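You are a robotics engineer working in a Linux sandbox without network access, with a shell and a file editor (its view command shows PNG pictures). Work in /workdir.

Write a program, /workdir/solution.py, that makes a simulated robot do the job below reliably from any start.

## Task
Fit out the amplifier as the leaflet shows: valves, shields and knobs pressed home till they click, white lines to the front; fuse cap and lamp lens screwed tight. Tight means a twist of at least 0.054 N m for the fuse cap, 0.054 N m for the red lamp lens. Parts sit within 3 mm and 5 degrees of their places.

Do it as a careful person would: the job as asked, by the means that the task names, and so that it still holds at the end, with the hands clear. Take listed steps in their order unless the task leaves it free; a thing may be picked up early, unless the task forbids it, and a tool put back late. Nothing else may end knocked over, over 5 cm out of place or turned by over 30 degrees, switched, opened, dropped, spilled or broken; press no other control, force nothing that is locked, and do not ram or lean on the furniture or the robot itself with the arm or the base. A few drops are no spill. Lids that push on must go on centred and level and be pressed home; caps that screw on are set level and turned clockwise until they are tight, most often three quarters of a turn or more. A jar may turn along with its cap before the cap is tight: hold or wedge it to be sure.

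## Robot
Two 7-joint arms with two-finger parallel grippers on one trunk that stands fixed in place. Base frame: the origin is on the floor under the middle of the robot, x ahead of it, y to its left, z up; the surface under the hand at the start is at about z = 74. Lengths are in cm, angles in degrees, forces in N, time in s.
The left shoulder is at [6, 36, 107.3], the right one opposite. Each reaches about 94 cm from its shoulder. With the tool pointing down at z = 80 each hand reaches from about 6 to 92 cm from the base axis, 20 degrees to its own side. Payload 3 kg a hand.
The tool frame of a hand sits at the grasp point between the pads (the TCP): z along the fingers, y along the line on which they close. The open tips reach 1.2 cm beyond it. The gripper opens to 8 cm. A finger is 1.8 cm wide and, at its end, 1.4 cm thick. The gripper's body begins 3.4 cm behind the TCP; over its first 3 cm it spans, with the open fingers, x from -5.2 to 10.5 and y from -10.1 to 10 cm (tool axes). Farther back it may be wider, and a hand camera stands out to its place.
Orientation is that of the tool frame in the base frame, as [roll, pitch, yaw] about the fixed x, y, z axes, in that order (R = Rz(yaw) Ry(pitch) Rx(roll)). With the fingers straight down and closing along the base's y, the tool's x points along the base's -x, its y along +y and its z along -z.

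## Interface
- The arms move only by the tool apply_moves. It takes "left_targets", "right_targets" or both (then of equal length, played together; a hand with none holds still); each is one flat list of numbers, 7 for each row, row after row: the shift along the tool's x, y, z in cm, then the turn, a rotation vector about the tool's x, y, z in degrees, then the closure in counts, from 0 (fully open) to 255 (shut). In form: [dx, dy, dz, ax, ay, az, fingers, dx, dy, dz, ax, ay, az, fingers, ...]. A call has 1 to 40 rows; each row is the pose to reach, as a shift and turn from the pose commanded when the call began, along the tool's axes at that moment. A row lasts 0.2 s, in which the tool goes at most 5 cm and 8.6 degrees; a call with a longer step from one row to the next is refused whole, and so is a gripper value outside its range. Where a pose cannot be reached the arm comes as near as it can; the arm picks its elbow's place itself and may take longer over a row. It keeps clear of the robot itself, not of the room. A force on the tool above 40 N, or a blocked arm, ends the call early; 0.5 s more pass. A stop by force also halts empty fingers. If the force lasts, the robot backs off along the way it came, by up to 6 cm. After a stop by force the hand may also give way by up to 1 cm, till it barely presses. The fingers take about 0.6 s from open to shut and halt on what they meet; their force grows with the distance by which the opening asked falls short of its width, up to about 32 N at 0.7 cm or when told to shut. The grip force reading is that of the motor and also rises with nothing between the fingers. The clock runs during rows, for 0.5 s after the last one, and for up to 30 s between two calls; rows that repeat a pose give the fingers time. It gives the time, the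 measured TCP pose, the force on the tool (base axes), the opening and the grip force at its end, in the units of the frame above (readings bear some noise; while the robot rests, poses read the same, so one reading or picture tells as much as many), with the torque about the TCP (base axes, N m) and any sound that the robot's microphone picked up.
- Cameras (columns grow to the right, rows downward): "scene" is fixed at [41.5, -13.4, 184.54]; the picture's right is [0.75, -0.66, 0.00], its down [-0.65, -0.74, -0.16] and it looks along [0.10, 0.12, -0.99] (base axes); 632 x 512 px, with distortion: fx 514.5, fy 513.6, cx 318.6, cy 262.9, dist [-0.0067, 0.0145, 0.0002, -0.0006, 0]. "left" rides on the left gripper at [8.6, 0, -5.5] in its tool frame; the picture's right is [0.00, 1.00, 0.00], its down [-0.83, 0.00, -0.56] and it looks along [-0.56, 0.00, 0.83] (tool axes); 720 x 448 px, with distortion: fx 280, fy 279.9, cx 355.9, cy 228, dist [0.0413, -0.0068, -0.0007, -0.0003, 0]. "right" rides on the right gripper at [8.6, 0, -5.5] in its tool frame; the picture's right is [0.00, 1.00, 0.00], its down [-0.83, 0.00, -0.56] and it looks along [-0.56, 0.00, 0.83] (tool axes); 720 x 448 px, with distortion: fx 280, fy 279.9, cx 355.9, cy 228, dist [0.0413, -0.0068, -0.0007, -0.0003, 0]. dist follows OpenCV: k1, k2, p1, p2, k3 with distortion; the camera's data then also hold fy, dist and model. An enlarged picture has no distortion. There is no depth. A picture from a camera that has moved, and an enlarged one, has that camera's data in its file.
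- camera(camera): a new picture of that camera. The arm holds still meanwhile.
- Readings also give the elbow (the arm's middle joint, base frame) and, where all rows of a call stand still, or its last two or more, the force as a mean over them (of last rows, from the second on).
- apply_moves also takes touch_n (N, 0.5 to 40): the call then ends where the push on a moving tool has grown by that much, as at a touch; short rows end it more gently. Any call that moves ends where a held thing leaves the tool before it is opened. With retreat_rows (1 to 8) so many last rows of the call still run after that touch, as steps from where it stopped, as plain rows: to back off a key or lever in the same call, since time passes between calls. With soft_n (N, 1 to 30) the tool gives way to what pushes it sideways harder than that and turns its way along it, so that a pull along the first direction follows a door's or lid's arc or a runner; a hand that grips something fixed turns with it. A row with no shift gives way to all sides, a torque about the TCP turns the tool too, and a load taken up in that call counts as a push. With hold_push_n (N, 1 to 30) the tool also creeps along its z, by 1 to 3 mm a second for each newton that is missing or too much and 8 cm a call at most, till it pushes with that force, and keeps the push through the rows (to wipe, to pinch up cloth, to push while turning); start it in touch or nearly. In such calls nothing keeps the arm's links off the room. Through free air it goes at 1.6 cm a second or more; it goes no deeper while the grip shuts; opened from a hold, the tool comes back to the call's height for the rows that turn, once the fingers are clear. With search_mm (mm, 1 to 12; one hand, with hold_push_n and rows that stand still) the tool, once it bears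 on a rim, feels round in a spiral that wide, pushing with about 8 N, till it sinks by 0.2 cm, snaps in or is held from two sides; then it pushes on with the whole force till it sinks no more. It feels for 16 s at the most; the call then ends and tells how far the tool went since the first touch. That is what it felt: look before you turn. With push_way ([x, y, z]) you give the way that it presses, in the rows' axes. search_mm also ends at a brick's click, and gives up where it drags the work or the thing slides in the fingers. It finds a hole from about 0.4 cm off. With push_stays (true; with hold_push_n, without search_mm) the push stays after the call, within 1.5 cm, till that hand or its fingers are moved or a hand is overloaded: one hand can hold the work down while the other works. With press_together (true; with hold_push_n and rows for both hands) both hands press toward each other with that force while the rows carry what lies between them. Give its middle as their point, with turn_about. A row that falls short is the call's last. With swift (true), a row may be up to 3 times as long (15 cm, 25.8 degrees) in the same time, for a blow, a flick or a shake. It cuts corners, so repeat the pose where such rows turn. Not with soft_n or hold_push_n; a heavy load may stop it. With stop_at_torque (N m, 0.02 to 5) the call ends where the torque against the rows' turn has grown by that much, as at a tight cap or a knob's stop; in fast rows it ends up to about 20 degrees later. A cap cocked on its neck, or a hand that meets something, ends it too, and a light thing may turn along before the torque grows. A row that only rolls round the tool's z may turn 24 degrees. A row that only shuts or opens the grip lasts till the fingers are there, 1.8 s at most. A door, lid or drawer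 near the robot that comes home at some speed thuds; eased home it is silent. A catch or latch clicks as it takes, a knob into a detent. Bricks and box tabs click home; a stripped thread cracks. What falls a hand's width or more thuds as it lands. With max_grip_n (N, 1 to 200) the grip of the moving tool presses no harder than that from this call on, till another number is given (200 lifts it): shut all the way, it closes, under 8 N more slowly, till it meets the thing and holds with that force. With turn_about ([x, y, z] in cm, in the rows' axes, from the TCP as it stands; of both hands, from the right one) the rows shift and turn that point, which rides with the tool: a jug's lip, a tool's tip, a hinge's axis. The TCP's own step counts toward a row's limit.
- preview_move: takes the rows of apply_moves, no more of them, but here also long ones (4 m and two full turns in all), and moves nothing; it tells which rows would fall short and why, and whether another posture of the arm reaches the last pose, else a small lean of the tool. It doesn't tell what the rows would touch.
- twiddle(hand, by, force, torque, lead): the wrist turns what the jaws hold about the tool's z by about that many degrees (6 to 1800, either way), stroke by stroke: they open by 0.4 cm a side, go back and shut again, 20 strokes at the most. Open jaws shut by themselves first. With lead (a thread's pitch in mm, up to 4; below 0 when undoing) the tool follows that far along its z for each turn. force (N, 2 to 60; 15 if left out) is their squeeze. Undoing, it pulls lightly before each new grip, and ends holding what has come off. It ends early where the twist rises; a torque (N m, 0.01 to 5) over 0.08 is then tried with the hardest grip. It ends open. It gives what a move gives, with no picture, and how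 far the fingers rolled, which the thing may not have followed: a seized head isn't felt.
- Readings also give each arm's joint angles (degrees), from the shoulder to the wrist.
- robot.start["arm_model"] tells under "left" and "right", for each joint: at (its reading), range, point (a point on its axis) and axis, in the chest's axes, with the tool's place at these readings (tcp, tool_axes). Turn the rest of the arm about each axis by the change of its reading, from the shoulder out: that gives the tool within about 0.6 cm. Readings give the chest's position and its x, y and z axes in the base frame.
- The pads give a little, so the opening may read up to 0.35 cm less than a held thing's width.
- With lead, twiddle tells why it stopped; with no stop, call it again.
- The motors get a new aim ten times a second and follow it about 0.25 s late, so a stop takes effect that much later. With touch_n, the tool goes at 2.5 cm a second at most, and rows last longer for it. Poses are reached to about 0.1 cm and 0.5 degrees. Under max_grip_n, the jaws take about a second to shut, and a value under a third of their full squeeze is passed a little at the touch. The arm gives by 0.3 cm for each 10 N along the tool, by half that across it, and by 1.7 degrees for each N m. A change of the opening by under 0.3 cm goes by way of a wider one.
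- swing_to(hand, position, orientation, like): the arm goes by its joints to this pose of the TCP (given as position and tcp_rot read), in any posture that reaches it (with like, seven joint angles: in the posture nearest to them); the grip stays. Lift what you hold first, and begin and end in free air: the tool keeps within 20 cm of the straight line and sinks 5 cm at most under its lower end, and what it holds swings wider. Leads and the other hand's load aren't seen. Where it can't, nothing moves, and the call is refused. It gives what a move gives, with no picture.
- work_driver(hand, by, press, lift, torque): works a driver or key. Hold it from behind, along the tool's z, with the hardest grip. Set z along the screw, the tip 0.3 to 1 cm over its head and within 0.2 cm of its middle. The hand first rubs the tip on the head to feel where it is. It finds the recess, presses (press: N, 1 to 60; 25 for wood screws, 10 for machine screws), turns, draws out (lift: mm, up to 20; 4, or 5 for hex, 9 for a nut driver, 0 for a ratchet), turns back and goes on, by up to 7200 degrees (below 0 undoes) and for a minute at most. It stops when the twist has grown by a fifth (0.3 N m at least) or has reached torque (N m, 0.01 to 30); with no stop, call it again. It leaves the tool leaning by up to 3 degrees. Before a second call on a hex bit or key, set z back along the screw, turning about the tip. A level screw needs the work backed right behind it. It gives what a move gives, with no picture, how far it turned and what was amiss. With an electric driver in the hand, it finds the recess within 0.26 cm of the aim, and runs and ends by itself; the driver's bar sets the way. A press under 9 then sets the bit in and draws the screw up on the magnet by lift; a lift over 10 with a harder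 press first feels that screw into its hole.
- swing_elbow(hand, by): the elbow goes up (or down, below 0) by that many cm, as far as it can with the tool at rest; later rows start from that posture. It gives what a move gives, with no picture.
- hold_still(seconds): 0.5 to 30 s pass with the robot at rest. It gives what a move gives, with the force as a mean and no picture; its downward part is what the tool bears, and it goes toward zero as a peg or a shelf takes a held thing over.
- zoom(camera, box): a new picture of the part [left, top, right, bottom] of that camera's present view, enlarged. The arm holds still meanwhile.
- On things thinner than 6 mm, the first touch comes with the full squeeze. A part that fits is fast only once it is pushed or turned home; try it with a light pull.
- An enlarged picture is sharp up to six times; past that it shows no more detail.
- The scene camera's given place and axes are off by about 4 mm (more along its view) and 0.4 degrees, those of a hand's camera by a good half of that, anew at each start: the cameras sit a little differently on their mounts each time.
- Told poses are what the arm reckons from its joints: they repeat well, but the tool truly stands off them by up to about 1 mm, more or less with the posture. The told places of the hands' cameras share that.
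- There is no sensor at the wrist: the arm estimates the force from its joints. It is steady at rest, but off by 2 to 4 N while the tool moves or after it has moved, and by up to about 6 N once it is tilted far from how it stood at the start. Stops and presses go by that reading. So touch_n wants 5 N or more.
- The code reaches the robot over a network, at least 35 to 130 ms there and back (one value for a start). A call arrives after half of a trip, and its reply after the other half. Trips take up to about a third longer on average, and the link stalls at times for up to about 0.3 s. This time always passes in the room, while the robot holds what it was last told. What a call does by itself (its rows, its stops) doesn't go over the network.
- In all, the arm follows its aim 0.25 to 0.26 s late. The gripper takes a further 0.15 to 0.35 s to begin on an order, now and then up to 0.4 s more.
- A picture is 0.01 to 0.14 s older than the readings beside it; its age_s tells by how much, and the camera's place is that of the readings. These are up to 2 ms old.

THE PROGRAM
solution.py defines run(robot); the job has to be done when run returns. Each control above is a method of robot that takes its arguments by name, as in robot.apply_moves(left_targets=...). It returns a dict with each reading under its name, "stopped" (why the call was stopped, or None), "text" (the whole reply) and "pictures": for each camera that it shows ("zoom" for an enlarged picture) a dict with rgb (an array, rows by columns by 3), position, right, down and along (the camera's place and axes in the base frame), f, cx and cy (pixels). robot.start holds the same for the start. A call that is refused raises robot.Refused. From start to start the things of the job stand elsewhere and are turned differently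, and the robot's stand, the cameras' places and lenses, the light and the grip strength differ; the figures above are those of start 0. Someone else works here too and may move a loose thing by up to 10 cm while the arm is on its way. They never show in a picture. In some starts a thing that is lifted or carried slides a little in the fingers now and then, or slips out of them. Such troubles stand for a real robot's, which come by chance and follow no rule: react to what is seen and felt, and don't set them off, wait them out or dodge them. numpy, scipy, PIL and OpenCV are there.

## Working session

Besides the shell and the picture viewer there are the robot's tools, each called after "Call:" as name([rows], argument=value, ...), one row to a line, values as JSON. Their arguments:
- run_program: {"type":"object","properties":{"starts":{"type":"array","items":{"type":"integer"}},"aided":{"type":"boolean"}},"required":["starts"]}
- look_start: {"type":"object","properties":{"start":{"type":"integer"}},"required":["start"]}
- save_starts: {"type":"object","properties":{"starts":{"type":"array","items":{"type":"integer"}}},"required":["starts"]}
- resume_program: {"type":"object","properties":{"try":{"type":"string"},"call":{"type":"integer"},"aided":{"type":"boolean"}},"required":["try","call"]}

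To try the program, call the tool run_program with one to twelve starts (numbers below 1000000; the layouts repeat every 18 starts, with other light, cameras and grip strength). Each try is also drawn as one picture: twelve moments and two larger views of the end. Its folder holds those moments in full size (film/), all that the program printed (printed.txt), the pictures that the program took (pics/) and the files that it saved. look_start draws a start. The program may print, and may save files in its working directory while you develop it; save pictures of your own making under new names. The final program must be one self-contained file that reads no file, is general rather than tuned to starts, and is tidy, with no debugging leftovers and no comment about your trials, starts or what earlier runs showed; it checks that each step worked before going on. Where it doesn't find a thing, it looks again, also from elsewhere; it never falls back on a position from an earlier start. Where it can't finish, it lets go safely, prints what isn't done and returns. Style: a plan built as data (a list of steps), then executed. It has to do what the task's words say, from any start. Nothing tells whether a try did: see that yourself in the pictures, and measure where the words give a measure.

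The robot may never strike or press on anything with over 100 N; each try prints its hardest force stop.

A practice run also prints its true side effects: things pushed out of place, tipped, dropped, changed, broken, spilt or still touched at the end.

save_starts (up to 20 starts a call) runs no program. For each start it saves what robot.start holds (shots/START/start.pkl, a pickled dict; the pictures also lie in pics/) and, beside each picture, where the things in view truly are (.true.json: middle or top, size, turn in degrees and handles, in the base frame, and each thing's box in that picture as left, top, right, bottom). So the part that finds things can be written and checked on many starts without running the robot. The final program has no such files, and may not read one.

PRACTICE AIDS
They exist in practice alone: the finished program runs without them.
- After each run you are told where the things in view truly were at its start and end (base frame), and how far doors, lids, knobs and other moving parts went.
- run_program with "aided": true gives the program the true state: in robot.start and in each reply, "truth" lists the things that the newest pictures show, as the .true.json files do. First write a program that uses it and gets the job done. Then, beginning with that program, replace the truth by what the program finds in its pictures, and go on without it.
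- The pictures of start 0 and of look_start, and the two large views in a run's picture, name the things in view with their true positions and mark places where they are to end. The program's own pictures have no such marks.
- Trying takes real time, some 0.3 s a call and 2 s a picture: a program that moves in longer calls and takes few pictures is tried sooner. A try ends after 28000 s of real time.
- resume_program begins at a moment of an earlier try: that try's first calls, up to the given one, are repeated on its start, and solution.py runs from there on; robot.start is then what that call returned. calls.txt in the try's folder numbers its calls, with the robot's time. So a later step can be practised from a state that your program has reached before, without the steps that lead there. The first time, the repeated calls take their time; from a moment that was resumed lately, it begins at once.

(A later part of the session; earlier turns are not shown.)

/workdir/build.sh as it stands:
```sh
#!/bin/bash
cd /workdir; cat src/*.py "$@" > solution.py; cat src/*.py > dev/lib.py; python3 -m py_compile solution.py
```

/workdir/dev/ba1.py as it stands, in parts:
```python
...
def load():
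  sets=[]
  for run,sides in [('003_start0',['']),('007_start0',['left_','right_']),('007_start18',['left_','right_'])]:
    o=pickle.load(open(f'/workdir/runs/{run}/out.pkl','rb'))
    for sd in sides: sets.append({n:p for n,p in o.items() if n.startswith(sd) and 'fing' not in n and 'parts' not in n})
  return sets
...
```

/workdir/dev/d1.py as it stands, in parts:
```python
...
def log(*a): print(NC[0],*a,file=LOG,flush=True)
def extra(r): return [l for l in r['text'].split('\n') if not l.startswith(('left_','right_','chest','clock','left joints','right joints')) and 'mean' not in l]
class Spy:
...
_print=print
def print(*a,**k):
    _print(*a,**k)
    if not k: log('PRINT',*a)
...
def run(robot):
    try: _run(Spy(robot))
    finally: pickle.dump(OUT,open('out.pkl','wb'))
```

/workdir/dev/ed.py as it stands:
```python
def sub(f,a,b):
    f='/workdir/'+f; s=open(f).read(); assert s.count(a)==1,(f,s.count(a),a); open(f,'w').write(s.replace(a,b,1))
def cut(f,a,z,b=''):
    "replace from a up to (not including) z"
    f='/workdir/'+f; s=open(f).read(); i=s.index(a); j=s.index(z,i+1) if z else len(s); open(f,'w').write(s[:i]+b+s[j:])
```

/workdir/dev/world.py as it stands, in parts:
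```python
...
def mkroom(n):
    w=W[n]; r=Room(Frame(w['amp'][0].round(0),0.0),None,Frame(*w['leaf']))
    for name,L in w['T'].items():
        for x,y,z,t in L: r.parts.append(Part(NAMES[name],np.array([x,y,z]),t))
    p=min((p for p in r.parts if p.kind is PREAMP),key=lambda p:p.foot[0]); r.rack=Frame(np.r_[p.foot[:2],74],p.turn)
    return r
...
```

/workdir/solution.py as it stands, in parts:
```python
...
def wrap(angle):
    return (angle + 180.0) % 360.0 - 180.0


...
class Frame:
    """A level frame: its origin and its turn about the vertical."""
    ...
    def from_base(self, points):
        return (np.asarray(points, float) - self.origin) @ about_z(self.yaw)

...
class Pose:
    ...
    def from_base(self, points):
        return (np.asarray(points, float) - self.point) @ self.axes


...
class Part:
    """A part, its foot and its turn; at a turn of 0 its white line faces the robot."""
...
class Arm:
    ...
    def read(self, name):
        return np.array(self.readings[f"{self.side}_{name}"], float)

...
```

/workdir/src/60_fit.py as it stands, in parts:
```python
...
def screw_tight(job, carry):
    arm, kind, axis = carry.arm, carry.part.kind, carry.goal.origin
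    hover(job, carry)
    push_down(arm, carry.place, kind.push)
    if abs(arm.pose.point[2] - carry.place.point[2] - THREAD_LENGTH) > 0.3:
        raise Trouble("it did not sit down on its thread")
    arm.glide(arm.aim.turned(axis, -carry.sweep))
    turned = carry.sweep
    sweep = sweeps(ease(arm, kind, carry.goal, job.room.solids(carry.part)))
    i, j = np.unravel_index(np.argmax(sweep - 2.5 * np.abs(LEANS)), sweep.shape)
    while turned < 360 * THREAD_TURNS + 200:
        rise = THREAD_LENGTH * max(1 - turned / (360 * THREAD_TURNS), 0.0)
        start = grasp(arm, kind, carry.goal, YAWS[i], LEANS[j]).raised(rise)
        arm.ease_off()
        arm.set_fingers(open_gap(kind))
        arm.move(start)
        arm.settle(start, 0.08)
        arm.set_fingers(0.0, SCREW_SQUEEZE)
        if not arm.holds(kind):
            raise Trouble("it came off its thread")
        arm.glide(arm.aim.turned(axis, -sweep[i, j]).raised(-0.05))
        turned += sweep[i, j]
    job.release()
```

Call:
run_program(starts=[0,6,11,13,2,3,4,8], aided=true)

```text
start 0: the program crashed; ended at 26 s after 13 calls; force stops 0; side effects: none; picture: runs/019_start0/film.png
truly, at the start (base frame, cm): fuse middle [56.8, 22.5, 75.9], turned -63.0 degrees; small preamp valve middle [60.6, 24.4, 77.7], turned -63.0 degrees; valve shield middle [82.2, -23.1, 76.9], turned -94.0 degrees; small preamp valve middle [66.8, 27.6, 77.7], turned -63.0 degrees; valve shield middle [72.0, -21.9, 76.9], turned -81.0 degrees; small preamp valve middle [73.0, 30.8, 77.7], turned -63.0 degrees; valve shield middle [74.5, -28.1, 76.9], turned -112.0 degrees; black power valve middle [63.0, 32.4, 79.5], turned -63.0 degrees; black power valve middle [69.3, 35.6, 79.5], turned -63.0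 degrees; red rectifier valve middle [56.8, 29.2, 78.7], turned -63.0 degrees; cream knob middle [61.3, -21.5, 74.8], turned -93.0 degrees; cream knob middle [45.7, -24.3, 74.8], turned 25.0 degrees; cream knob middle [51.9, -25.1, 74.8], turned -71.0 degrees; cream knob middle [60.0, -26.4, 74.8], turned -57.0 degrees; cream knob middle [65.3, -21.7, 74.8], turned -58.0 degrees; fuse cap middle [92.6, -26.7, 75.0], turned -88.0 degrees
truly, at the end (base frame, cm): fuse middle [56.8, 22.5, 75.9], turned -63.0 degrees; small preamp valve middle [60.6, 24.4, 77.7], turned -63.0 degrees; valve shield middle [82.2, -23.1, 76.9], turned -94.0 degrees; small preamp valve middle [66.8, 27.6, 77.7], turned -63.0 degrees; valve shield middle [72.0, -21.9, 76.9], turned -81.0 degrees; small preamp valve middle [73.0, 30.8, 77.7], turned -63.0 degrees; valve shield middle [74.5, -28.1, 76.9], turned -112.0 degrees; black power valve middle [63.0, 32.4, 79.5], turned -63.0 degrees; black power valve middle [69.3, 35.6, 79.5], turned -63.0 degrees; red rectifier valve middle [56.8, 29.2, 78.7], turned -63.0 degrees; cream knob middle [61.3, -21.5, 74.8], turned -93.0 degrees; cream knob middle [45.7, -24.3, 74.8], turned 25.0 degrees; cream knob middle [51.9, -25.1, 74.8], turned -71.0 degrees; cream knob middle [60.0, -26.4, 74.8], turned -57.0 degrees; cream knob middle [65.3, -21.7, 74.8], turned -58.0 degrees; fuse cap middle [92.6, -26.7, 75.0], turned -88.0 degrees
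Traceback (most recent call last):
  File "solution.py", line 1416, in run
    try: _run(Spy(robot))
         ~~~~^^^^^^^^^^^^
  File "solution.py", line 1334, in run
    job.survey([step.kind for step in to_do])
    ~~~~~~~~~~^^^^^^^^^^^^^^^^^^^^^^^^^^^^^^^
  File "solution.py", line 1402, in survey
    _s(j,w)
    ~~^^^^^
  File "solution.py", line 1112, in survey
    views = [view for arm in self.arms for view in self.gauge(arm, shift)]
                                                   ~~~~~~~~~~^^^^^^^^^^^^
  File "solution.py", line 1097, in gauge
    pose = gaze(amp.to_base([-2.0, 3.0 * arm.sign, DECK]), -arm.sign * yaw, lean)
TypeError: gaze() missing 1 required positional argument: 'distance'

start 6: the program crashed; ended at 26 s after 13 calls; force stops 0; side effects: none; picture: runs/019_start6/film.png
truly, at the start (base frame, cm): fuse middle [57.9, 26.5, 75.9], turned -77.0 degrees; small preamp valve middle [62.0, 27.4, 77.7], turned -77.0 degrees; valve shield middle [84.6, -26.4, 76.9], turned -76.0 degrees; small preamp valve middle [68.8, 29.0, 77.7], turned -77.0 degrees; valve shield middle [70.2, -33.5, 76.9], turned -102.0 degrees; small preamp valve middle [75.7, 30.5, 77.7], turned -77.0 degrees; valve shield middle [85.4, -31.8, 76.9], turned -147.0 degrees; black power valve middle [66.4, 34.6, 79.5], turned -77.0 degrees; black power valve middle [73.2, 36.1, 79.5], turned -77.0 degrees; red rectifier valve middle [59.5, 33.0, 78.7], turned -77.0 degrees; cream knob middle [51.9, -21.6, 74.8], turned -115.0 degrees; cream knob middle [47.6, -18.6, 74.8], turned -76.0 degrees; cream knob middle [49.1, -31.1, 74.8], turned -89.0 degrees; cream knob middle [59.0, -25.3, 74.8], turned -111.0 degrees; cream knob middle [73.3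, -20.8, 74.8], turned -3.0 degrees; fuse cap middle [54.3, -33.2, 75.0], turned 79.0 degrees
truly, at the end (base frame, cm): fuse middle [57.9, 26.5, 75.9], turned -77.0 degrees; small preamp valve middle [62.0, 27.4, 77.7], turned -77.0 degrees; valve shield middle [84.6, -26.4, 76.9], turned -76.0 degrees; small preamp valve middle [68.8, 29.0, 77.7], turned -77.0 degrees; valve shield middle [70.2, -33.5, 76.9], turned -102.0 degrees; small preamp valve middle [75.7, 30.5, 77.7], turned -77.0 degrees; valve shield middle [85.4, -31.8, 76.9], turned -147.0 degrees; black power valve middle [66.4, 34.6, 79.5], turned -77.0 degrees; black power valve middle [73.2, 36.1, 79.5], turned -77.0 degrees; red rectifier valve middle [59.5, 33.0, 78.7], turned -77.0 degrees; cream knob middle [51.9, -21.6, 74.8], turned -115.0 degrees; cream knob middle [47.6, -18.6, 74.8], turned -76.0 degrees; cream knob middle [49.1, -31.1, 74.8], turned -89.0 degrees; cream knob middle [59.0, -25.3, 74.8], turned -111.0 degrees; cream knob middle [73.3, -20.8, 74.8], turned -3.0 degrees; fuse cap middle [54.3, -33.2, 75.0], turned 79.0 degrees
Traceback (most recent call last):
  File "solution.py", line 1416, in run
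    try: _run(Spy(robot))
         ~~~~^^^^^^^^^^^^
  File "solution.py", line 1334, in run
    job.survey([step.kind for step in to_do])
    ~~~~~~~~~~^^^^^^^^^^^^^^^^^^^^^^^^^^^^^^^
  File "solution.py", line 1402, in survey
    _s(j,w)
    ~~^^^^^
  File "solution.py", line 1112, in survey
    views = [view for arm in self.arms for view in self.gauge(arm, shift)]
                                                   ~~~~~~~~~~^^^^^^^^^^^^
  File "solution.py", line 1097, in gauge
    pose = gaze(amp.to_base([-2.0, 3.0 * arm.sign, DECK]), -arm.sign * yaw, lean)
TypeError: gaze() missing 1 required positional argument: 'distance'

start 11: the program crashed; ended at 25 s after 13 calls; force stops 0; side effects: none; picture: runs/019_start11/film.png
truly, at the start (base frame, cm): fuse middle [53.4, 32.2, 75.9], turned -121.0 degrees; small preamp valve middle [57.0, 30.0, 77.7], turned -121.0 degrees; valve shield middle [87.3, -18.3, 76.9], turned -106.0 degrees; small preamp valve middle [63.0, 26.5, 77.7], turned -121.0 degrees; valve shield middle [89.9, -25.8, 76.9], turned -95.0 degrees; small preamp valve middle [69.1, 22.9, 77.7], turned -121.0 degrees; valve shield middle [73.2, -36.8, 76.9], turned -102.0 degrees; black power valve middle [65.1, 32.2, 79.5], turned -121.0 degrees; black power valve middle [71.1, 28.6, 79.5], turned -121.0 degrees; red rectifier valve middle [59.1, 35.8, 78.7], turned -121.0 degrees; cream knob middle [60.6, -24.8, 74.8], turned -96.0 degrees; cream knob middle [53.5, -20.7, 74.8], turned -61.0 degrees; cream knob middle [58.3, -29.4, 74.8], turned -126.0 degrees; cream knob middle [76.5, -20.6, 74.8], turned -81.0 degrees; cream knob middle [71.2, -21.1, 74.8], turned -96.0 degrees; fuse cap middle [91.9, -18.6,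 75.0], turned 103.0 degrees
truly, at the end (base frame, cm): fuse middle [53.4, 32.2, 75.9], turned -121.0 degrees; small preamp valve middle [57.0, 30.0, 77.7], turned -121.0 degrees; valve shield middle [87.3, -18.3, 76.9], turned -106.0 degrees; small preamp valve middle [63.0, 26.5, 77.7], turned -121.0 degrees; valve shield middle [89.9, -25.8, 76.9], turned -95.0 degrees; small preamp valve middle [69.1, 22.9, 77.7], turned -121.0 degrees; valve shield middle [73.2, -36.8, 76.9], turned -102.0 degrees; black power valve middle [65.1, 32.2, 79.5], turned -121.0 degrees; black power valve middle [71.1, 28.6, 79.5], turned -121.0 degrees; red rectifier valve middle [59.1, 35.8, 78.7], turned -121.0 degrees; cream knob middle [60.6, -24.8, 74.8], turned -96.0 degrees; cream knob middle [53.5, -20.7, 74.8], turned -61.0 degrees; cream knob middle [58.3, -29.4, 74.8], turned -126.0 degrees; cream knob middle [76.5, -20.6, 74.8], turned -81.0 degrees; cream knob middle [71.2, -21.1, 74.8], turned -96.0 degrees; fuse cap middle [91.9, -18.6, 75.0], turned 103.0 degrees
Traceback (most recent call last):
  File "solution.py", line 1416, in run
    try: _run(Spy(robot))
         ~~~~^^^^^^^^^^^^
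  File "solution.py", line 1334, in run
    job.survey([step.kind for step in to_do])
    ~~~~~~~~~~^^^^^^^^^^^^^^^^^^^^^^^^^^^^^^^
  File "solution.py", line 1402, in survey
    _s(j,w)
    ~~^^^^^
  File "solution.py", line 1112, in survey
    views = [view for arm in self.arms for view in self.gauge(arm, shift)]
                                                   ~~~~~~~~~~^^^^^^^^^^^^
  File "solution.py", line 1097, in gauge
    pose = gaze(amp.to_base([-2.0, 3.0 * arm.sign, DECK]), -arm.sign * yaw, lean)
TypeError: gaze() missing 1 required positional argument: 'distance'

start 13: the program crashed; ended at 25 s after 13 calls; force stops 0; side effects: none; picture: runs/019_start13/film.png
truly, at the start (base frame, cm): fuse middle [57.9, 17.0, 75.9], turned -82.0 degrees; small preamp valve middle [62.1, 17.6, 77.7], turned -82.0 degrees; valve shield middle [71.4, -30.0, 76.9], turned -76.0 degrees; small preamp valve middle [69.0, 18.6, 77.7], turned -82.0 degrees; valve shield middle [81.2, -31.6, 76.9], turned -125.0 degrees; small preamp valve middle [76.0, 19.6, 77.7], turned -82.0 degrees; valve shield middle [78.1, -37.4, 76.9], turned -63.0 degrees; black power valve middle [67.0, 24.4, 79.5], turned -82.0 degrees; black power valve middle [73.9, 25.4, 79.5], turned -82.0 degrees; red rectifier valve middle [60.1, 23.4, 78.7], turned -82.0 degrees; cream knob middle [54.5, -27.9, 74.8], turned -116.0 degrees; cream knob middle [58.8, -38.3, 74.8], turned -77.0 degrees; cream knob middle [57.9, -34.2, 74.8], turned 88.0 degrees; cream knob middle [75.8, -31.3, 74.8], turned -87.0 degrees; cream knob middle [59.6, -28.1, 74.8], turned -104.0 degrees; fuse cap middle [44.6, -19.0, 75.0], turned 39.0 degrees
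truly, at the end (base frame, cm): fuse middle [57.9, 17.0, 75.9], turned -82.0 degrees; small preamp valve middle [62.1, 17.6, 77.7], turned -82.0 degrees; valve shield middle [71.4, -30.0, 76.9], turned -76.0 degrees; small preamp valve middle [69.0, 18.6, 77.7], turned -82.0 degrees; valve shield middle [81.2, -31.6, 76.9], turned -125.0 degrees; small preamp valve middle [76.0, 19.6, 77.7], turned -82.0 degrees; valve shield middle [78.1, -37.4, 76.9], turned -63.0 degrees; black power valve middle [67.0, 24.4, 79.5], turned -82.0 degrees; black power valve middle [73.9, 25.4, 79.5], turned -82.0 degrees; red rectifier valve middle [60.1, 23.4, 78.7], turned -82.0 degrees; cream knob middle [54.5, -27.9, 74.8], turned -116.0 degrees; cream knob middle [58.8, -38.3, 74.8], turned -77.0 degrees; cream knob middle [57.9, -34.2, 74.8], turned 88.0 degrees; cream knob middle [75.8, -31.3, 74.8], turned -87.0 degrees; cream knob middle [59.6, -28.1, 74.8], turned -104.0 degrees; fuse cap middle [44.6, -19.0, 75.0], turned 39.0 degrees
Traceback (most recent call last):
  File "solution.py", line 1416, in run
    try: _run(Spy(robot))
         ~~~~^^^^^^^^^^^^
  File "solution.py", line 1334, in run
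    job.survey([step.kind for step in to_do])
    ~~~~~~~~~~^^^^^^^^^^^^^^^^^^^^^^^^^^^^^^^
  File "solution.py", line 1402, in survey
    _s(j,w)
    ~~^^^^^
  File "solution.py", line 1112, in survey
    views = [view for arm in self.arms for view in self.gauge(arm, shift)]
                                                   ~~~~~~~~~~^^^^^^^^^^^^
  File "solution.py", line 1097, in gauge
    pose = gaze(amp.to_base([-2.0, 3.0 * arm.sign, DECK]), -arm.sign * yaw, lean)
TypeError: gaze() missing 1 required positional argument: 'distance'

start 2: the program crashed; ended at 24 s after 13 calls; force stops 0; side effects: none; picture: runs/019_start2/film.png
truly, at the start (base frame, cm): fuse middle [64.6, 27.6, 75.9], turned -71.0 degrees; small preamp valve middle [68.6, 28.9, 77.7], turned -71.0 degrees; valve shield middle [72.5, -18.7, 76.9], turned -107.0 degrees; small preamp valve middle [75.2, 31.2, 77.7], turned -71.0 degrees; valve shield middle [78.6, -24.0, 76.9], turned -110.0 degrees; small preamp valve middle [81.9, 33.4, 77.7], turned -71.0 degrees; valve shield middle [83.7, -32.4, 76.9], turned -88.0 degrees; black power valve middle [72.2, 36.5, 79.5], turned -71.0 degrees; black power valve middle [78.8, 38.7, 79.5], turned -71.0 degrees; red rectifier valve middle [65.5, 34.2, 78.7], turned -71.0 degrees; cream knob middle [54.2, -17.9, 74.8], turned -114.0 degrees; cream knob middle [55.1, -21.9, 74.8], turned -88.0 degrees; cream knob middle [61.9, -24.9, 74.8], turned -100.0 degrees; cream knob middle [58.6, -17.7, 74.8], turned 82.0 degrees; cream knob middle [67.9, -21.1, 74.8], turned -106.0 degrees; fuse cap middle [48.5, -11.0, 75.0], turned -121.0 degrees
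truly, at the end (base frame, cm): fuse middle [64.6, 27.6, 75.9], turned -71.0 degrees; small preamp valve middle [68.6, 28.9, 77.7], turned -71.0 degrees; valve shield middle [72.5, -18.7, 76.9], turned -107.0 degrees; small preamp valve middle [75.2, 31.2, 77.7], turned -71.0 degrees; valve shield middle [78.6, -24.0, 76.9], turned -110.0 degrees; small preamp valve middle [81.9, 33.4, 77.7], turned -71.0 degrees; valve shield middle [83.7, -32.4, 76.9], turned -88.0 degrees; black power valve middle [72.2, 36.5, 79.5], turned -71.0 degrees; black power valve middle [78.8, 38.7, 79.5], turned -71.0 degrees; red rectifier valve middle [65.5, 34.2, 78.7], turned -71.0 degrees; cream knob middle [54.2, -17.9, 74.8], turned -114.0 degrees; cream knob middle [55.1, -21.9, 74.8], turned -88.0 degrees; cream knob middle [61.9, -24.9, 74.8], turned -100.0 degrees; cream knob middle [58.6, -17.7, 74.8], turned 82.0 degrees; cream knob middle [67.9, -21.1, 74.8], turned -106.0 degrees; fuse cap middle [48.5, -11.0, 75.0], turned -121.0 degrees
Traceback (most recent call last):
  File "solution.py", line 1416, in run
    try: _run(Spy(robot))
         ~~~~^^^^^^^^^^^^
  File "solution.py", line 1334, in run
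    job.survey([step.kind for step in to_do])
    ~~~~~~~~~~^^^^^^^^^^^^^^^^^^^^^^^^^^^^^^^
  File "solution.py", line 1402, in survey
    _s(j,w)
    ~~^^^^^
  File "solution.py", line 1112, in survey
    views = [view for arm in self.arms for view in self.gauge(arm, shift)]
                                                   ~~~~~~~~~~^^^^^^^^^^^^
  File "solution.py", line 1097, in gauge
    pose = gaze(amp.to_base([-2.0, 3.0 * arm.sign, DECK]), -arm.sign * yaw, lean)
TypeError: gaze() missing 1 required positional argument: 'distance'

start 3: the program crashed; ended at 25 s after 13 calls; force stops 0; side effects: none; picture: runs/019_start3/film.png
truly, at the start (base frame, cm): fuse middle [67.0, 36.3, 75.9], turned -112.0 degrees; small preamp valve middle [70.8, 34.7, 77.7], turned -112.0 degrees; valve shield middle [84.8, -16.8, 76.9], turned -90.0 degrees; small preamp valve middle [77.3, 32.1, 77.7], turned -112.0 degrees; valve shield middle [81.7, -26.9, 76.9], turned -73.0 degrees; small preamp valve middle [83.8, 29.4, 77.7], turned -112.0 degrees; valve shield middle [85.5, -32.6, 76.9], turned -115.0 degrees; black power valve middle [78.5, 38.1, 79.5], turned -112.0 degrees; black power valve middle [85.0, 35.4, 79.5], turned -112.0 degrees; red rectifier valve middle [72.0, 40.7, 78.7], turned -112.0 degrees; cream knob middle [74.3, -24.0, 74.8], turned -118.0 degrees; cream knob middle [55.1, -16.2, 74.8], turned -114.0 degrees; cream knob middle [52.9, -21.5, 74.8], turned -97.0 degrees; cream knob middle [69.0, -18.9, 74.8], turned -46.0 degrees; cream knob middle [67.6, -29.3, 74.8], turned -59.0 degrees; fuse cap middle [67.0, -24.2, 75.0], turned 111.0 degrees
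truly, at the end (base frame, cm): fuse middle [67.0, 36.3, 75.9], turned -112.0 degrees; small preamp valve middle [70.8, 34.7, 77.7], turned -112.0 degrees; valve shield middle [84.8, -16.8, 76.9], turned -90.0 degrees; small preamp valve middle [77.3, 32.1, 77.7], turned -112.0 degrees; valve shield middle [81.7, -26.9, 76.9], turned -73.0 degrees; small preamp valve middle [83.8, 29.4, 77.7], turned -112.0 degrees; valve shield middle [85.5, -32.6, 76.9], turned -115.0 degrees; black power valve middle [78.5, 38.1, 79.5], turned -112.0 degrees; black power valve middle [85.0, 35.4, 79.5], turned -112.0 degrees; red rectifier valve middle [72.0, 40.7, 78.7], turned -112.0 degrees; cream knob middle [74.3, -24.0, 74.8], turned -118.0 degrees; cream knob middle [55.1, -16.2, 74.8], turned -114.0 degrees; cream knob middle [52.9, -21.5, 74.8], turned -97.0 degrees; cream knob middle [69.0, -18.9, 74.8], turned -46.0 degrees; cream knob middle [67.6, -29.3, 74.8], turned -59.0 degrees; fuse cap middle [67.0, -24.2, 75.0], turned 111.0 degrees
Traceback (most recent call last):
  File "solution.py", line 1416, in run
    try: _run(Spy(robot))
         ~~~~^^^^^^^^^^^^
  File "solution.py", line 1334, in run
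    job.survey([step.kind for step in to_do])
    ~~~~~~~~~~^^^^^^^^^^^^^^^^^^^^^^^^^^^^^^^
  File "solution.py", line 1402, in survey
    _s(j,w)
    ~~^^^^^
  File "solution.py", line 1112, in survey
    views = [view for arm in self.arms for view in self.gauge(arm, shift)]
                                                   ~~~~~~~~~~^^^^^^^^^^^^
  File "solution.py", line 1097, in gauge
    pose = gaze(amp.to_base([-2.0, 3.0 * arm.sign, DECK]), -arm.sign * yaw, lean)
TypeError: gaze() missing 1 required positional argument: 'distance'

start 4: the program crashed; ended at 26 s after 13 calls; force stops 0; side effects: none; picture: runs/019_start4/film.png
truly, at the start (base frame, cm): fuse middle [58.5, 15.5, 75.9], turned -64.0 degrees; small preamp valve middle [62.3, 17.4, 77.7], turned -64.0 degrees; valve shield middle [75.3, -27.0, 76.9], turned -113.0 degrees; small preamp valve middle [68.6, 20.4, 77.7], turned -64.0 degrees; valve shield middle [73.1, -42.2, 76.9], turned -89.0 degrees; small preamp valve middle [74.9, 23.5, 77.7], turned -64.0 degrees; valve shield middle [80.6, -40.0, 76.9], turned -67.0 degrees; black power valve middle [64.9, 25.3, 79.5], turned -64.0 degrees; black power valve middle [71.1, 28.4, 79.5], turned -64.0 degrees; red rectifier valve middle [58.6, 22.2, 78.7], turned -64.0 degrees; cream knob middle [55.9, -28.4, 74.8], turned -107.0 degrees; cream knob middle [74.6, -36.0, 74.8], turned -99.0 degrees; cream knob middle [52.6, -36.0, 74.8], turned -84.0 degrees; cream knob middle [78.9, -34.2, 74.8], turned -111.0 degrees; cream knob middle [66.4, -38.7, 74.8], turned -83.0 degrees; fuse cap middle [82.8, -44.7, 75.0], turned 24.0 degrees
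truly, at the end (base frame, cm): fuse middle [58.5, 15.5, 75.9], turned -64.0 degrees; small preamp valve middle [62.3, 17.4, 77.7], turned -64.0 degrees; valve shield middle [75.3, -27.0, 76.9], turned -113.0 degrees; small preamp valve middle [68.6, 20.4, 77.7], turned -64.0 degrees; valve shield middle [73.1, -42.2, 76.9], turned -89.0 degrees; small preamp valve middle [74.9, 23.5, 77.7], turned -64.0 degrees; valve shield middle [80.6, -40.0, 76.9], turned -67.0 degrees; black power valve middle [64.9, 25.3, 79.5], turned -64.0 degrees; black power valve middle [71.1, 28.4, 79.5], turned -64.0 degrees; red rectifier valve middle [58.6, 22.2, 78.7], turned -64.0 degrees; cream knob middle [55.9, -28.4, 74.8], turned -107.0 degrees; cream knob middle [74.6, -36.0, 74.8], turned -99.0 degrees; cream knob middle [52.6, -36.0, 74.8], turned -84.0 degrees; cream knob middle [78.9, -34.2, 74.8], turned -111.0 degrees; cream knob middle [66.4, -38.7, 74.8], turned -83.0 degrees; fuse cap middle [82.8, -44.7, 75.0], turned 24.0 degrees
Traceback (most recent call last):
  File "solution.py", line 1416, in run
    try: _run(Spy(robot))
         ~~~~^^^^^^^^^^^^
  File "solution.py", line 1334, in run
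    job.survey([step.kind for step in to_do])
    ~~~~~~~~~~^^^^^^^^^^^^^^^^^^^^^^^^^^^^^^^
  File "solution.py", line 1402, in survey
    _s(j,w)
    ~~^^^^^
  File "solution.py", line 1112, in survey
    views = [view for arm in self.arms for view in self.gauge(arm, shift)]
                                                   ~~~~~~~~~~^^^^^^^^^^^^
  File "solution.py", line 1097, in gauge
    pose = gaze(amp.to_base([-2.0, 3.0 * arm.sign, DECK]), -arm.sign * yaw, lean)
TypeError: gaze() missing 1 required positional argument: 'distance'

start 8: the program crashed; ended at 25 s after 13 calls; force stops 0; side effects: none; picture: runs/019_start8/film.png
truly, at the start (base frame, cm): fuse middle [62.8, 34.9, 75.9], turned -91.0 degrees; small preamp valve middle [67.0, 34.9, 77.7], turned -91.0 degrees; valve shield middle [79.2, -15.0, 76.9], turned -59.0 degrees; small preamp valve middle [74.0, 34.8, 77.7], turned -91.0 degrees; valve shield middle [88.7, -20.2, 76.9], turned -114.0 degrees; small preamp valve middle [81.0, 34.7, 77.7], turned -91.0 degrees; valve shield middle [79.1, -30.8, 76.9], turned -86.0 degrees; black power valve middle [72.9, 40.8, 79.5], turned -91.0 degrees; black power valve middle [79.9, 40.7, 79.5], turned -91.0 degrees; red rectifier valve middle [65.9, 40.9, 78.7], turned -91.0 degrees; cream knob middle [69.3, -12.5, 74.8], turned -67.0 degrees; cream knob middle [50.0, -12.7, 74.8], turned 121.0 degrees; cream knob middle [57.6, -25.2, 74.8], turned -80.0 degrees; cream knob middle [60.1, -14.3, 74.8], turned -97.0 degrees; cream knob middle [79.2, -23.3, 74.8], turned 108.0 degrees; fuse cap middle [88.1, -27.1, 75.0], turned -54.0 degrees
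truly, at the end (base frame, cm): fuse middle [62.8, 34.9, 75.9], turned -91.0 degrees; small preamp valve middle [67.0, 34.9, 77.7], turned -91.0 degrees; valve shield middle [79.2, -15.0, 76.9], turned -59.0 degrees; small preamp valve middle [74.0, 34.8, 77.7], turned -91.0 degrees; valve shield middle [88.7, -20.2, 76.9], turned -114.0 degrees; small preamp valve middle [81.0, 34.7, 77.7], turned -91.0 degrees; valve shield middle [79.1, -30.8, 76.9], turned -86.0 degrees; black power valve middle [72.9, 40.8, 79.5], turned -91.0 degrees; black power valve middle [79.9, 40.7, 79.5], turned -91.0 degrees; red rectifier valve middle [65.9, 40.9, 78.7], turned -91.0 degrees; cream knob middle [69.3, -12.5, 74.8], turned -67.0 degrees; cream knob middle [50.0, -12.7, 74.8], turned 121.0 degrees; cream knob middle [57.6, -25.2, 74.8], turned -80.0 degrees; cream knob middle [60.1, -14.3, 74.8], turned -97.0 degrees; cream knob middle [79.2, -23.3, 74.8], turned 108.0 degrees; fuse cap middle [88.1, -27.1, 75.0], turned -54.0 degrees
Traceback (most recent call last):
  File "solution.py", line 1416, in run
    try: _run(Spy(robot))
         ~~~~^^^^^^^^^^^^
  File "solution.py", line 1334, in run
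    job.survey([step.kind for step in to_do])
    ~~~~~~~~~~^^^^^^^^^^^^^^^^^^^^^^^^^^^^^^^
  File "solution.py", line 1402, in survey
    _s(j,w)
    ~~^^^^^
  File "solution.py", line 1112, in survey
    views = [view for arm in self.arms for view in self.gauge(arm, shift)]
                                                   ~~~~~~~~~~^^^^^^^^^^^^
  File "solution.py", line 1097, in gauge
    pose = gaze(amp.to_base([-2.0, 3.0 * arm.sign, DECK]), -arm.sign * yaw, lean)
TypeError: gaze() missing 1 required positional argument: 'distance'
```

```bash
cd /workdir/dev; python3 - <<'EOF'
from ed import *
sub('src/50_job.py','-arm.sign * yaw, lean)','-arm.sign * yaw, lean, distance)')
sub('dev/d1.py','''    finally: pickle.dump''','''    except Exception as e: log(traceback.format_exc()); _print('CRASH',repr(e))
    finally: pickle.dump''')
EOF
cat > mock.py <<'EOF'
# kinematic smoke test of solution.py: mock.py LAYOUT
import sys,os,pickle,numpy as np,types
from scipy.spatial.transform import Rotation as Ro
n=int(sys.argv[1]); os.makedirs(f'/tmp/mock{n}',exist_ok=True); os.chdir(f'/tmp/mock{n}')
sys.path[:0]=['/workdir','/workdir/dev']
import solution as S, world
r0=world.mkroom(n); K={k.name:k for k in vars(S).values() if isinstance(k,S.Kind)}
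parts=[S.Part(K[p.kind.name],p.foot,p.turn) for p in r0.parts]; F=lambda f:S.Frame(f.origin,f.yaw)
class Bot:
    class Refused(Exception): pass
    def __init__(s):
        s.start=pickle.load(open(f'/workdir/shots/{n}/start.pkl','rb')); s.r=dict(s.start); s.held={}; s.r['text']=''
        s.P={h:np.array(s.r[h+'_position']) for h in('left','right')}; s.R={h:Ro.from_euler('xyz',s.r[h+'_tcp_rot'],degrees=True) for h in s.P}
    def apply_moves(s,left_targets=None,right_targets=None,**k):
        h='left' if left_targets else 'right'; T=np.reshape(left_targets or right_targets,(-1,7)); assert len(T)<=40; s.r['text']=''
        D=np.vstack([np.zeros(7),T]); assert np.linalg.norm(np.diff(D[:,:3],axis=0),axis=1).max()<=5
        Q=Ro.from_rotvec(D[:,3:6],degrees=True); assert np.degrees((Q[:-1].inv()*Q[1:]).magnitude()).max()<=8.6
        s.P[h]=s.P[h]+s.R[h].apply(T[-1,:3]); s.R[h]=s.R[h]*Q[-1]; gap=8*(1-T[-1,6]/255); P=s.P[h].copy(); f=0; e=s.R[h].as_euler('xyz',degrees=True)
        if gap>0.01: s.held.pop(h,None)
        elif h not in s.held:
            p=min(parts,key=lambda p:np.linalg.norm(p.foot+[0,0,p.kind.tips+1.2]-P)); s.held[h]=(p,P[2]-p.foot[2],p.turn-e[2])
        if h in s.held:
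            p,dz,dt=s.held[h]; gap=2*p.kind.radius; on=np.all(np.abs(r0.amp.from_base(P)[:2])<(9,16))
            floor=74+(p.kind.home+.4*(p.kind in(S.CAP,S.LENS))-.5*(p.kind is S.FUSE) if on else 0)+dz
            if P[2]<floor:
                f=22*(floor-P[2]); P[2]=floor
                if on and not p.fitted and p.kind not in(S.CAP,S.LENS,S.FUSE): s.r['text']='heard: snap'; p.fitted=True
            p.foot=P-[0,0,dz]; p.turn=dt+e[2]
        s.r.update({h+'_position':P,h+'_tcp_rot':e,h+'_finger_gap':gap,h+'_ft_force':[0,0,f],h+'_ft_torque':[0,0,.2*(gap<1.9)]}); s.r['clock']+=.6+.2*len(T); return dict(s.r)
    def hold_still(s,seconds): s.r['text']=''; s.r['clock']+=seconds; return dict(s.r)
    def camera(s,camera): return {'pictures':s.start['pictures']}
    def zoom(s,camera,box): return {'pictures':{'zoom':s.start['pictures'][camera]}}
def fake(name,f):
    if not hasattr(S,name): return
    real=getattr(S,name); cnt=[0]
    def g(*a,**k):
        cnt[0]+=1
        if cnt[0]<3:
            try: real(*a,**k)
            except S.Trouble: pass
        return f(*a,**k)
    setattr(S,name,g)
fake('spot_amplifier',lambda *a:F(r0.amp)); fake('calibrate',lambda *a:(F(r0.amp),np.zeros(6))); fake('spot_leaflet',lambda *a:F(r0.leaflet))
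fake('spot_rack',lambda *a:F(r0.rack)); fake('fit_rack',lambda *a:F(r0.rack)); fake('spot_clutter',lambda *a:[])
fake('spot_parts',lambda v,k,s:[(1,p.foot) for p in parts if p.kind is k and p.foot[2]<75])
fake('fit_part',lambda v,k,near,*a:min((p for p in parts if p.kind is k),key=lambda p:np.linalg.norm(p.foot-near)).frame)
fake('line_turn',lambda v,top:(S.wrap(min(parts,key=lambda p:np.linalg.norm(p.top-top)).turn),3))
if os.path.exists('/workdir/dev/mock2.py'): exec(open('/workdir/dev/mock2.py').read())
b=Bot(); S.run(b); print('clock',b.r['clock'])
EOF
cd ..; ./build.sh dev/d1.py; export OMP_NUM_THREADS=1; time python3 dev/mock.py 0; tail -20 /tmp/mock0/log.txt | cut -c1-200
```

```text
Trouble with the fuse cap: it came off its thread.
Stopped: no recovery.
Not done: fuse cap, lamp lens, knob, knob, knob, knob, knob
clock 650.9000000000001
487    ! ['']
488    ! ['']
488   tq 0.19 0.19 z 0.20 [0.  0.  1.1] 1.8 yaw -25 lean 15 [ 3.  51.8]
489    ! ['']
490    ! ['']
491    ! ['']
492    ! ['']
493    ! ['']
494    ! ['']
495    ! ['']
495   tq 0.19 0.19 z 0.20 [0.  0.  1.1] 1.8 yaw -25 lean 15 [ 3.  51.8]
496    ! ['']
497    ! ['']
498    ! ['']
499    ! ['']
500    ! ['']
500 PRINT Trouble with the fuse cap: it came off its thread.
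500 PRINT Stopped: no recovery.
501    ! ['']
501 PRINT Not done: fuse cap, lamp lens, knob, knob, knob, knob, knob
real	0m49.238s
user	0m48.417s
sys	0m0.980s
```

```bash
cd /workdir; sed -i 's/p.kind.tips+1.2\]-P));/p.kind.tips+1.2]-P)-2*p.kind.radius);/' dev/mock.py; sed -i "s/and 'mean' not in l\]/and 'mean' not in l and l]/" dev/d1.py; ./build.sh dev/d1.py; export OMP_NUM_THREADS=1; python3 dev/mock.py 0 & python3 dev/mock.py 4; wait
```

```text
Still running in the background as job /tmp/bash_jobs.1000/3586f64b4b84 (pid 3935).
```

```bash
tail -n 4 /tmp/mock0/log.txt /tmp/mock4/log.txt | cut -c1-200; kill -- -$(cat /tmp/bash_jobs.1000/3586f64b4b84/pid)
```

```text
==> /tmp/mock0/log.txt <==
3536765   tq 0.20 0.20 z 0.20 [0.  0.  1.1] 1.7 yaw 180 lean 0 [ 3.  51.8]
3536772   tq 0.20 0.20 z 0.20 [0.  0.  1.1] 1.7 yaw 180 lean 0 [ 3.  51.8]
3536779   tq 0.20 0.20 z 0.20 [0.  0.  1.1] 1.7 yaw 180 lean 0 [ 3.  51.8]
3536786   tq 0.20 0.20 z 0.20 [0.  0.  1.1] 1.7 yaw 180 lean 0 [ 3.  51.8]

==> /tmp/mock4/log.txt <==
3835995   tq 0.20 0.20 z 0.20 [0.  0.  1.1] 1.7 yaw 180 lean 0 [-0.1 66.9]
3836002   tq 0.20 0.20 z 0.20 [0.  0.  1.1] 1.7 yaw 180 lean 0 [-0.1 66.9]
3836009   tq 0.20 0.20 z 0.20 [0.  0.  1.1] 1.7 yaw 180 lean 0 [-0.1 66.9]
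3836016   tq 0.20 0.20 z 0.20 [0.  0.  1.1] 1.7 yaw 180 lean 0 [-0.1 66.9]
```

```bash
cd /workdir; rm -rf /tmp/mock*; sed -i 's|np.argmax(sweep - 2.5 \* np.abs(LEANS))|np.argmax((sweep - 20) / (10 + np.abs(LEANS)))|' src/60_fit.py; ./build.sh dev/d1.py; export OMP_NUM_THREADS=1; timeout 200 python3 dev/mock.py 0 & timeout 200 python3 dev/mock.py 4; wait; grep -c tq /tmp/mock4/log.txt; grep tq /tmp/mock4/log.txt | tail -1
```

```text
All parts are fitted.
clock 1236.2999999999943
All parts are fitted.
clock 1373.599999999988
49
779   tq 0.17 0.17 z 0.20 [0.  0.  1.1] 1.7 yaw 150 lean -30 [-0.1 66.9]
```

Call:
run_program(starts=[0,6,11,4], aided=true)

```text
start 0: the program ran to its end; ended at 378 s after 268 calls; force stops 0; side effects: amp shield2 is still touched; picture: runs/020_start0/film.png
truly, at the start (base frame, cm): fuse middle [56.8, 22.5, 75.9], turned -63.0 degrees; small preamp valve middle [60.6, 24.4, 77.7], turned -63.0 degrees; valve shield middle [82.2, -23.1, 76.9], turned -94.0 degrees; small preamp valve middle [66.8, 27.6, 77.7], turned -63.0 degrees; valve shield middle [72.0, -21.9, 76.9], turned -81.0 degrees; small preamp valve middle [73.0, 30.8, 77.7], turned -63.0 degrees; valve shield middle [74.5, -28.1, 76.9], turned -112.0 degrees; black power valve middle [63.0, 32.4, 79.5], turned -63.0 degrees; black power valve middle [69.3, 35.6, 79.5], turned -63.0 degrees; red rectifier valve middle [56.8, 29.2, 78.7], turned -63.0 degrees; cream knob middle [61.3, -21.5, 74.8], turned -93.0 degrees; cream knob middle [45.7, -24.3, 74.8], turned 25.0 degrees; cream knob middle [51.9, -25.1, 74.8], turned -71.0 degrees; cream knob middle [60.0, -26.4, 74.8], turned -57.0 degrees; cream knob middle [65.3, -21.7, 74.8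], turned -58.0 degrees; fuse cap middle [92.6, -26.7, 75.0], turned -88.0 degrees
truly, at the end (base frame, cm): fuse middle [56.8, 22.5, 75.9], turned -63.0 degrees; small preamp valve middle [65.5, 12.9, 82.5], turned -89.0 degrees; valve shield middle [82.2, -23.1, 76.9], turned -94.0 degrees; small preamp valve middle [65.4, 2.2, 82.4], turned -89.0 degrees; valve shield middle [72.0, -21.9, 76.9], turned -81.0 degrees; small preamp valve middle [65.3, 7.5, 82.4], turned -89.0 degrees; valve shield middle [41.2, -44.0, 102.0], turned -117.0 degrees; black power valve middle [63.0, 32.4, 79.5], turned -63.0 degrees; black power valve middle [69.3, 35.6, 79.5], turned -63.0 degrees; red rectifier valve middle [56.8, 29.3, 78.7], turned -63.0 degrees; cream knob middle [61.3, -21.5, 74.8], turned -93.0 degrees; cream knob middle [45.7, -24.3, 74.8], turned 25.0 degrees; cream knob middle [51.9, -25.1, 74.8], turned -71.0 degrees; cream knob middle [60.0, -26.4, 74.8], turned -57.0 degrees; cream knob middle [65.3, -21.7, 74.8], turned -58.0 degrees; fuse cap middle [92.6, -26.7, 75.0], turned -88.0 degrees
Trouble with the shield: it did not click.
Stopped: no recovery.
Not done: shield, shield, shield, power valve, power valve, rectifier, fuse, fuse cap, lamp lens, knob, knob, knob, knob, knob

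start 6: the program ran to its end; ended at 145 s after 77 calls; force stops 0; side effects: none; picture: runs/020_start6/film.png
truly, at the start (base frame, cm): fuse middle [57.9, 26.5, 75.9], turned -77.0 degrees; small preamp valve middle [62.0, 27.4, 77.7], turned -77.0 degrees; valve shield middle [84.6, -26.4, 76.9], turned -76.0 degrees; small preamp valve middle [68.8, 29.0, 77.7], turned -77.0 degrees; valve shield middle [70.2, -33.5, 76.9], turned -102.0 degrees; small preamp valve middle [75.7, 30.5, 77.7], turned -77.0 degrees; valve shield middle [85.4, -31.8, 76.9], turned -147.0 degrees; black power valve middle [66.4, 34.6, 79.5], turned -77.0 degrees; black power valve middle [73.2, 36.1, 79.5], turned -77.0 degrees; red rectifier valve middle [59.5, 33.0, 78.7], turned -77.0 degrees; cream knob middle [51.9, -21.6, 74.8], turned -115.0 degrees; cream knob middle [47.6, -18.6, 74.8], turned -76.0 degrees; cream knob middle [49.1, -31.1, 74.8], turned -89.0 degrees; cream knob middle [59.0, -25.3, 74.8], turned -111.0 degrees; cream knob middle [73.3, -20.8, 74.8], turned -3.0 degrees; fuse cap middle [54.3, -33.2, 75.0], turned 79.0 degrees
truly, at the end (base frame, cm): fuse middle [57.9, 26.5, 75.9], turned -77.0 degrees; small preamp valve middle [62.0, 27.5, 77.7], turned -98.0 degrees; valve shield middle [84.6, -26.4, 76.9], turned -76.0 degrees; small preamp valve middle [68.8, 29.0, 77.7], turned -77.0 degrees; valve shield middle [70.2, -33.5, 76.9], turned -102.0 degrees; small preamp valve middle [75.7, 30.5, 77.7], turned -77.0 degrees; valve shield middle [85.4, -31.8, 76.9], turned -147.0 degrees; black power valve middle [66.4, 34.6, 79.5], turned -77.0 degrees; black power valve middle [73.2, 36.1, 79.5], turned -77.0 degrees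; red rectifier valve middle [59.5, 33.0, 78.7], turned -77.0 degrees; cream knob middle [51.9, -21.6, 74.8], turned -115.0 degrees; cream knob middle [47.6, -18.6, 74.8], turned -76.0 degrees; cream knob middle [49.1, -31.1, 74.8], turned -89.0 degrees; cream knob middle [59.0, -25.3, 74.8], turned -111.0 degrees; cream knob middle [73.3, -20.8, 74.8], turned -3.0 degrees; fuse cap middle [54.3, -33.2, 75.0], turned 79.0 degrees
Trouble with the preamp valve: the left hand was held up (stopped in row 1 (left hand): the held thing left the tool; the commanded pose is now the measured one).
Stopped: no recovery.
Not done: preamp valve, preamp valve, preamp valve, shield, shield, shield, power valve, power valve, rectifier, fuse, fuse cap, lamp lens, knob, knob, knob, knob, knob

start 11: the program ran to its end; ended at 448 s after 319 calls; force stops 0; side effects: none; picture: runs/020_start11/film.png
truly, at the start (base frame, cm): fuse middle [53.4, 32.2, 75.9], turned -121.0 degrees; small preamp valve middle [57.0, 30.0, 77.7], turned -121.0 degrees; valve shield middle [87.3, -18.3, 76.9], turned -106.0 degrees; small preamp valve middle [63.0, 26.5, 77.7], turned -121.0 degrees; valve shield middle [89.9, -25.8, 76.9], turned -95.0 degrees; small preamp valve middle [69.1, 22.9, 77.7], turned -121.0 degrees; valve shield middle [73.2, -36.8, 76.9], turned -102.0 degrees; black power valve middle [65.1, 32.2, 79.5], turned -121.0 degrees; black power valve middle [71.1, 28.6, 79.5], turned -121.0 degrees; red rectifier valve middle [59.1, 35.8, 78.7], turned -121.0 degrees; cream knob middle [60.6, -24.8, 74.8], turned -96.0 degrees; cream knob middle [53.5, -20.7, 74.8], turned -61.0 degrees; cream knob middle [58.3, -29.4, 74.8], turned -126.0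 degrees; cream knob middle [76.5, -20.6, 74.8], turned -81.0 degrees; cream knob middle [71.2, -21.1, 74.8], turned -96.0 degrees; fuse cap middle [91.9, -18.6, 75.0], turned 103.0 degrees
truly, at the end (base frame, cm): fuse middle [53.5, 32.2, 75.9], turned -121.0 degrees; small preamp valve middle [65.4, 13.0, 82.4], turned -91.0 degrees; valve shield middle [61.6, 10.1, 81.1], turned 42.0 degrees; small preamp valve middle [65.3, 7.5, 82.5], turned -90.0 degrees; valve shield middle [89.9, -25.8, 76.9], turned -95.0 degrees; small preamp valve middle [65.4, 2.2, 82.3], turned -90.0 degrees; valve shield middle [65.4, 13.0, 82.7], turned -66.0 degrees; black power valve middle [65.1, 32.2, 79.5], turned -121.0 degrees; black power valve middle [71.1, 28.7, 79.5], turned -121.0 degrees; cream knob middle [60.6, -24.8, 74.8], turned -96.0 degrees; cream knob middle [53.5, -20.7, 74.8], turned -61.0 degrees; cream knob middle [58.3, -29.4, 74.8], turned -126.0 degrees; cream knob middle [76.5, -20.6, 74.8], turned -81.0 degrees; cream knob middle [71.2, -21.1, 74.8], turned -96.0 degrees; fuse cap middle [91.9, -18.6, 75.0], turned 103.0 degrees; red lamp lens middle [43.2, -30.2, 75.0], turned -92.0 degrees
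Looking again: the sockets or the fingers are not seen clearly.
Trouble with the shield: it did not click.
Stopped: no recovery.
CRASH Trouble('the right hand was held up (stopped in row 10 (right hand): the held thing left the tool; the commanded pose is now the measured one)')

start 4: the program ran to its end; ended at 198 s after 123 calls; force stops 0; side effects: none; picture: runs/020_start4/film.png
truly, at the start (base frame, cm): fuse middle [58.5, 15.5, 75.9], turned -64.0 degrees; small preamp valve middle [62.3, 17.4, 77.7], turned -64.0 degrees; valve shield middle [75.3, -27.0, 76.9], turned -113.0 degrees; small preamp valve middle [68.6, 20.4, 77.7], turned -64.0 degrees; valve shield middle [73.1, -42.2, 76.9], turned -89.0 degrees; small preamp valve middle [74.9, 23.5, 77.7], turned -64.0 degrees; valve shield middle [80.6, -40.0, 76.9], turned -67.0 degrees; black power valve middle [64.9, 25.3, 79.5], turned -64.0 degrees; black power valve middle [71.1, 28.4, 79.5], turned -64.0 degrees; red rectifier valve middle [58.6, 22.2, 78.7], turned -64.0 degrees; cream knob middle [55.9, -28.4, 74.8], turned -107.0 degrees; cream knob middle [74.6, -36.0, 74.8], turned -99.0 degrees; cream knob middle [52.6, -36.0, 74.8], turned -84.0 degrees; cream knob middle [78.9, -34.2, 74.8], turned -111.0 degrees; cream knob middle [66.4, -38.7, 74.8], turned -83.0 degrees; fuse cap middle [82.8, -44.7, 75.0], turned 24.0 degrees
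truly, at the end (base frame, cm): fuse middle [58.5, 15.5, 75.9], turned -64.0 degrees; small preamp valve middle [70.4, 8.0, 82.4], turned -91.0 degrees; valve shield middle [75.3, -27.0, 76.9], turned -113.0 degrees; small preamp valve middle [68.6, 20.4, 77.7], turned -64.0 degrees; valve shield middle [73.1, -42.2, 76.9], turned -89.0 degrees; small preamp valve middle [74.9, 23.5, 77.7], turned -80.0 degrees; valve shield middle [80.6, -40.0, 76.9], turned -67.0 degrees; black power valve middle [64.9, 25.3, 79.5], turned -64.0 degrees; black power valve middle [71.1, 28.4, 79.5], turned -64.0 degrees; red rectifier valve middle [58.6, 22.2, 78.7], turned -64.0 degrees; cream knob middle [55.9, -28.4, 74.8], turned -107.0 degrees; cream knob middle [74.6, -36.0, 74.8], turned -99.0 degrees; cream knob middle [52.6, -36.0, 74.8], turned -84.0 degrees; cream knob middle [78.9, -34.2, 74.8], turned -111.0 degrees; cream knob middle [66.4, -38.7, 74.8], turned -83.0 degrees; fuse cap middle [82.8, -44.7, 75.0], turned 24.0 degrees
Trouble with the preamp valve: the left hand was held up (stopped in row 1 (left hand): the held thing left the tool; the commanded pose is now the measured one).
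Stopped: no recovery.
Not done: preamp valve, preamp valve, shield, shield, shield, power valve, power valve, rectifier, fuse, fuse cap, lamp lens, knob, knob, knob, knob, knob
```

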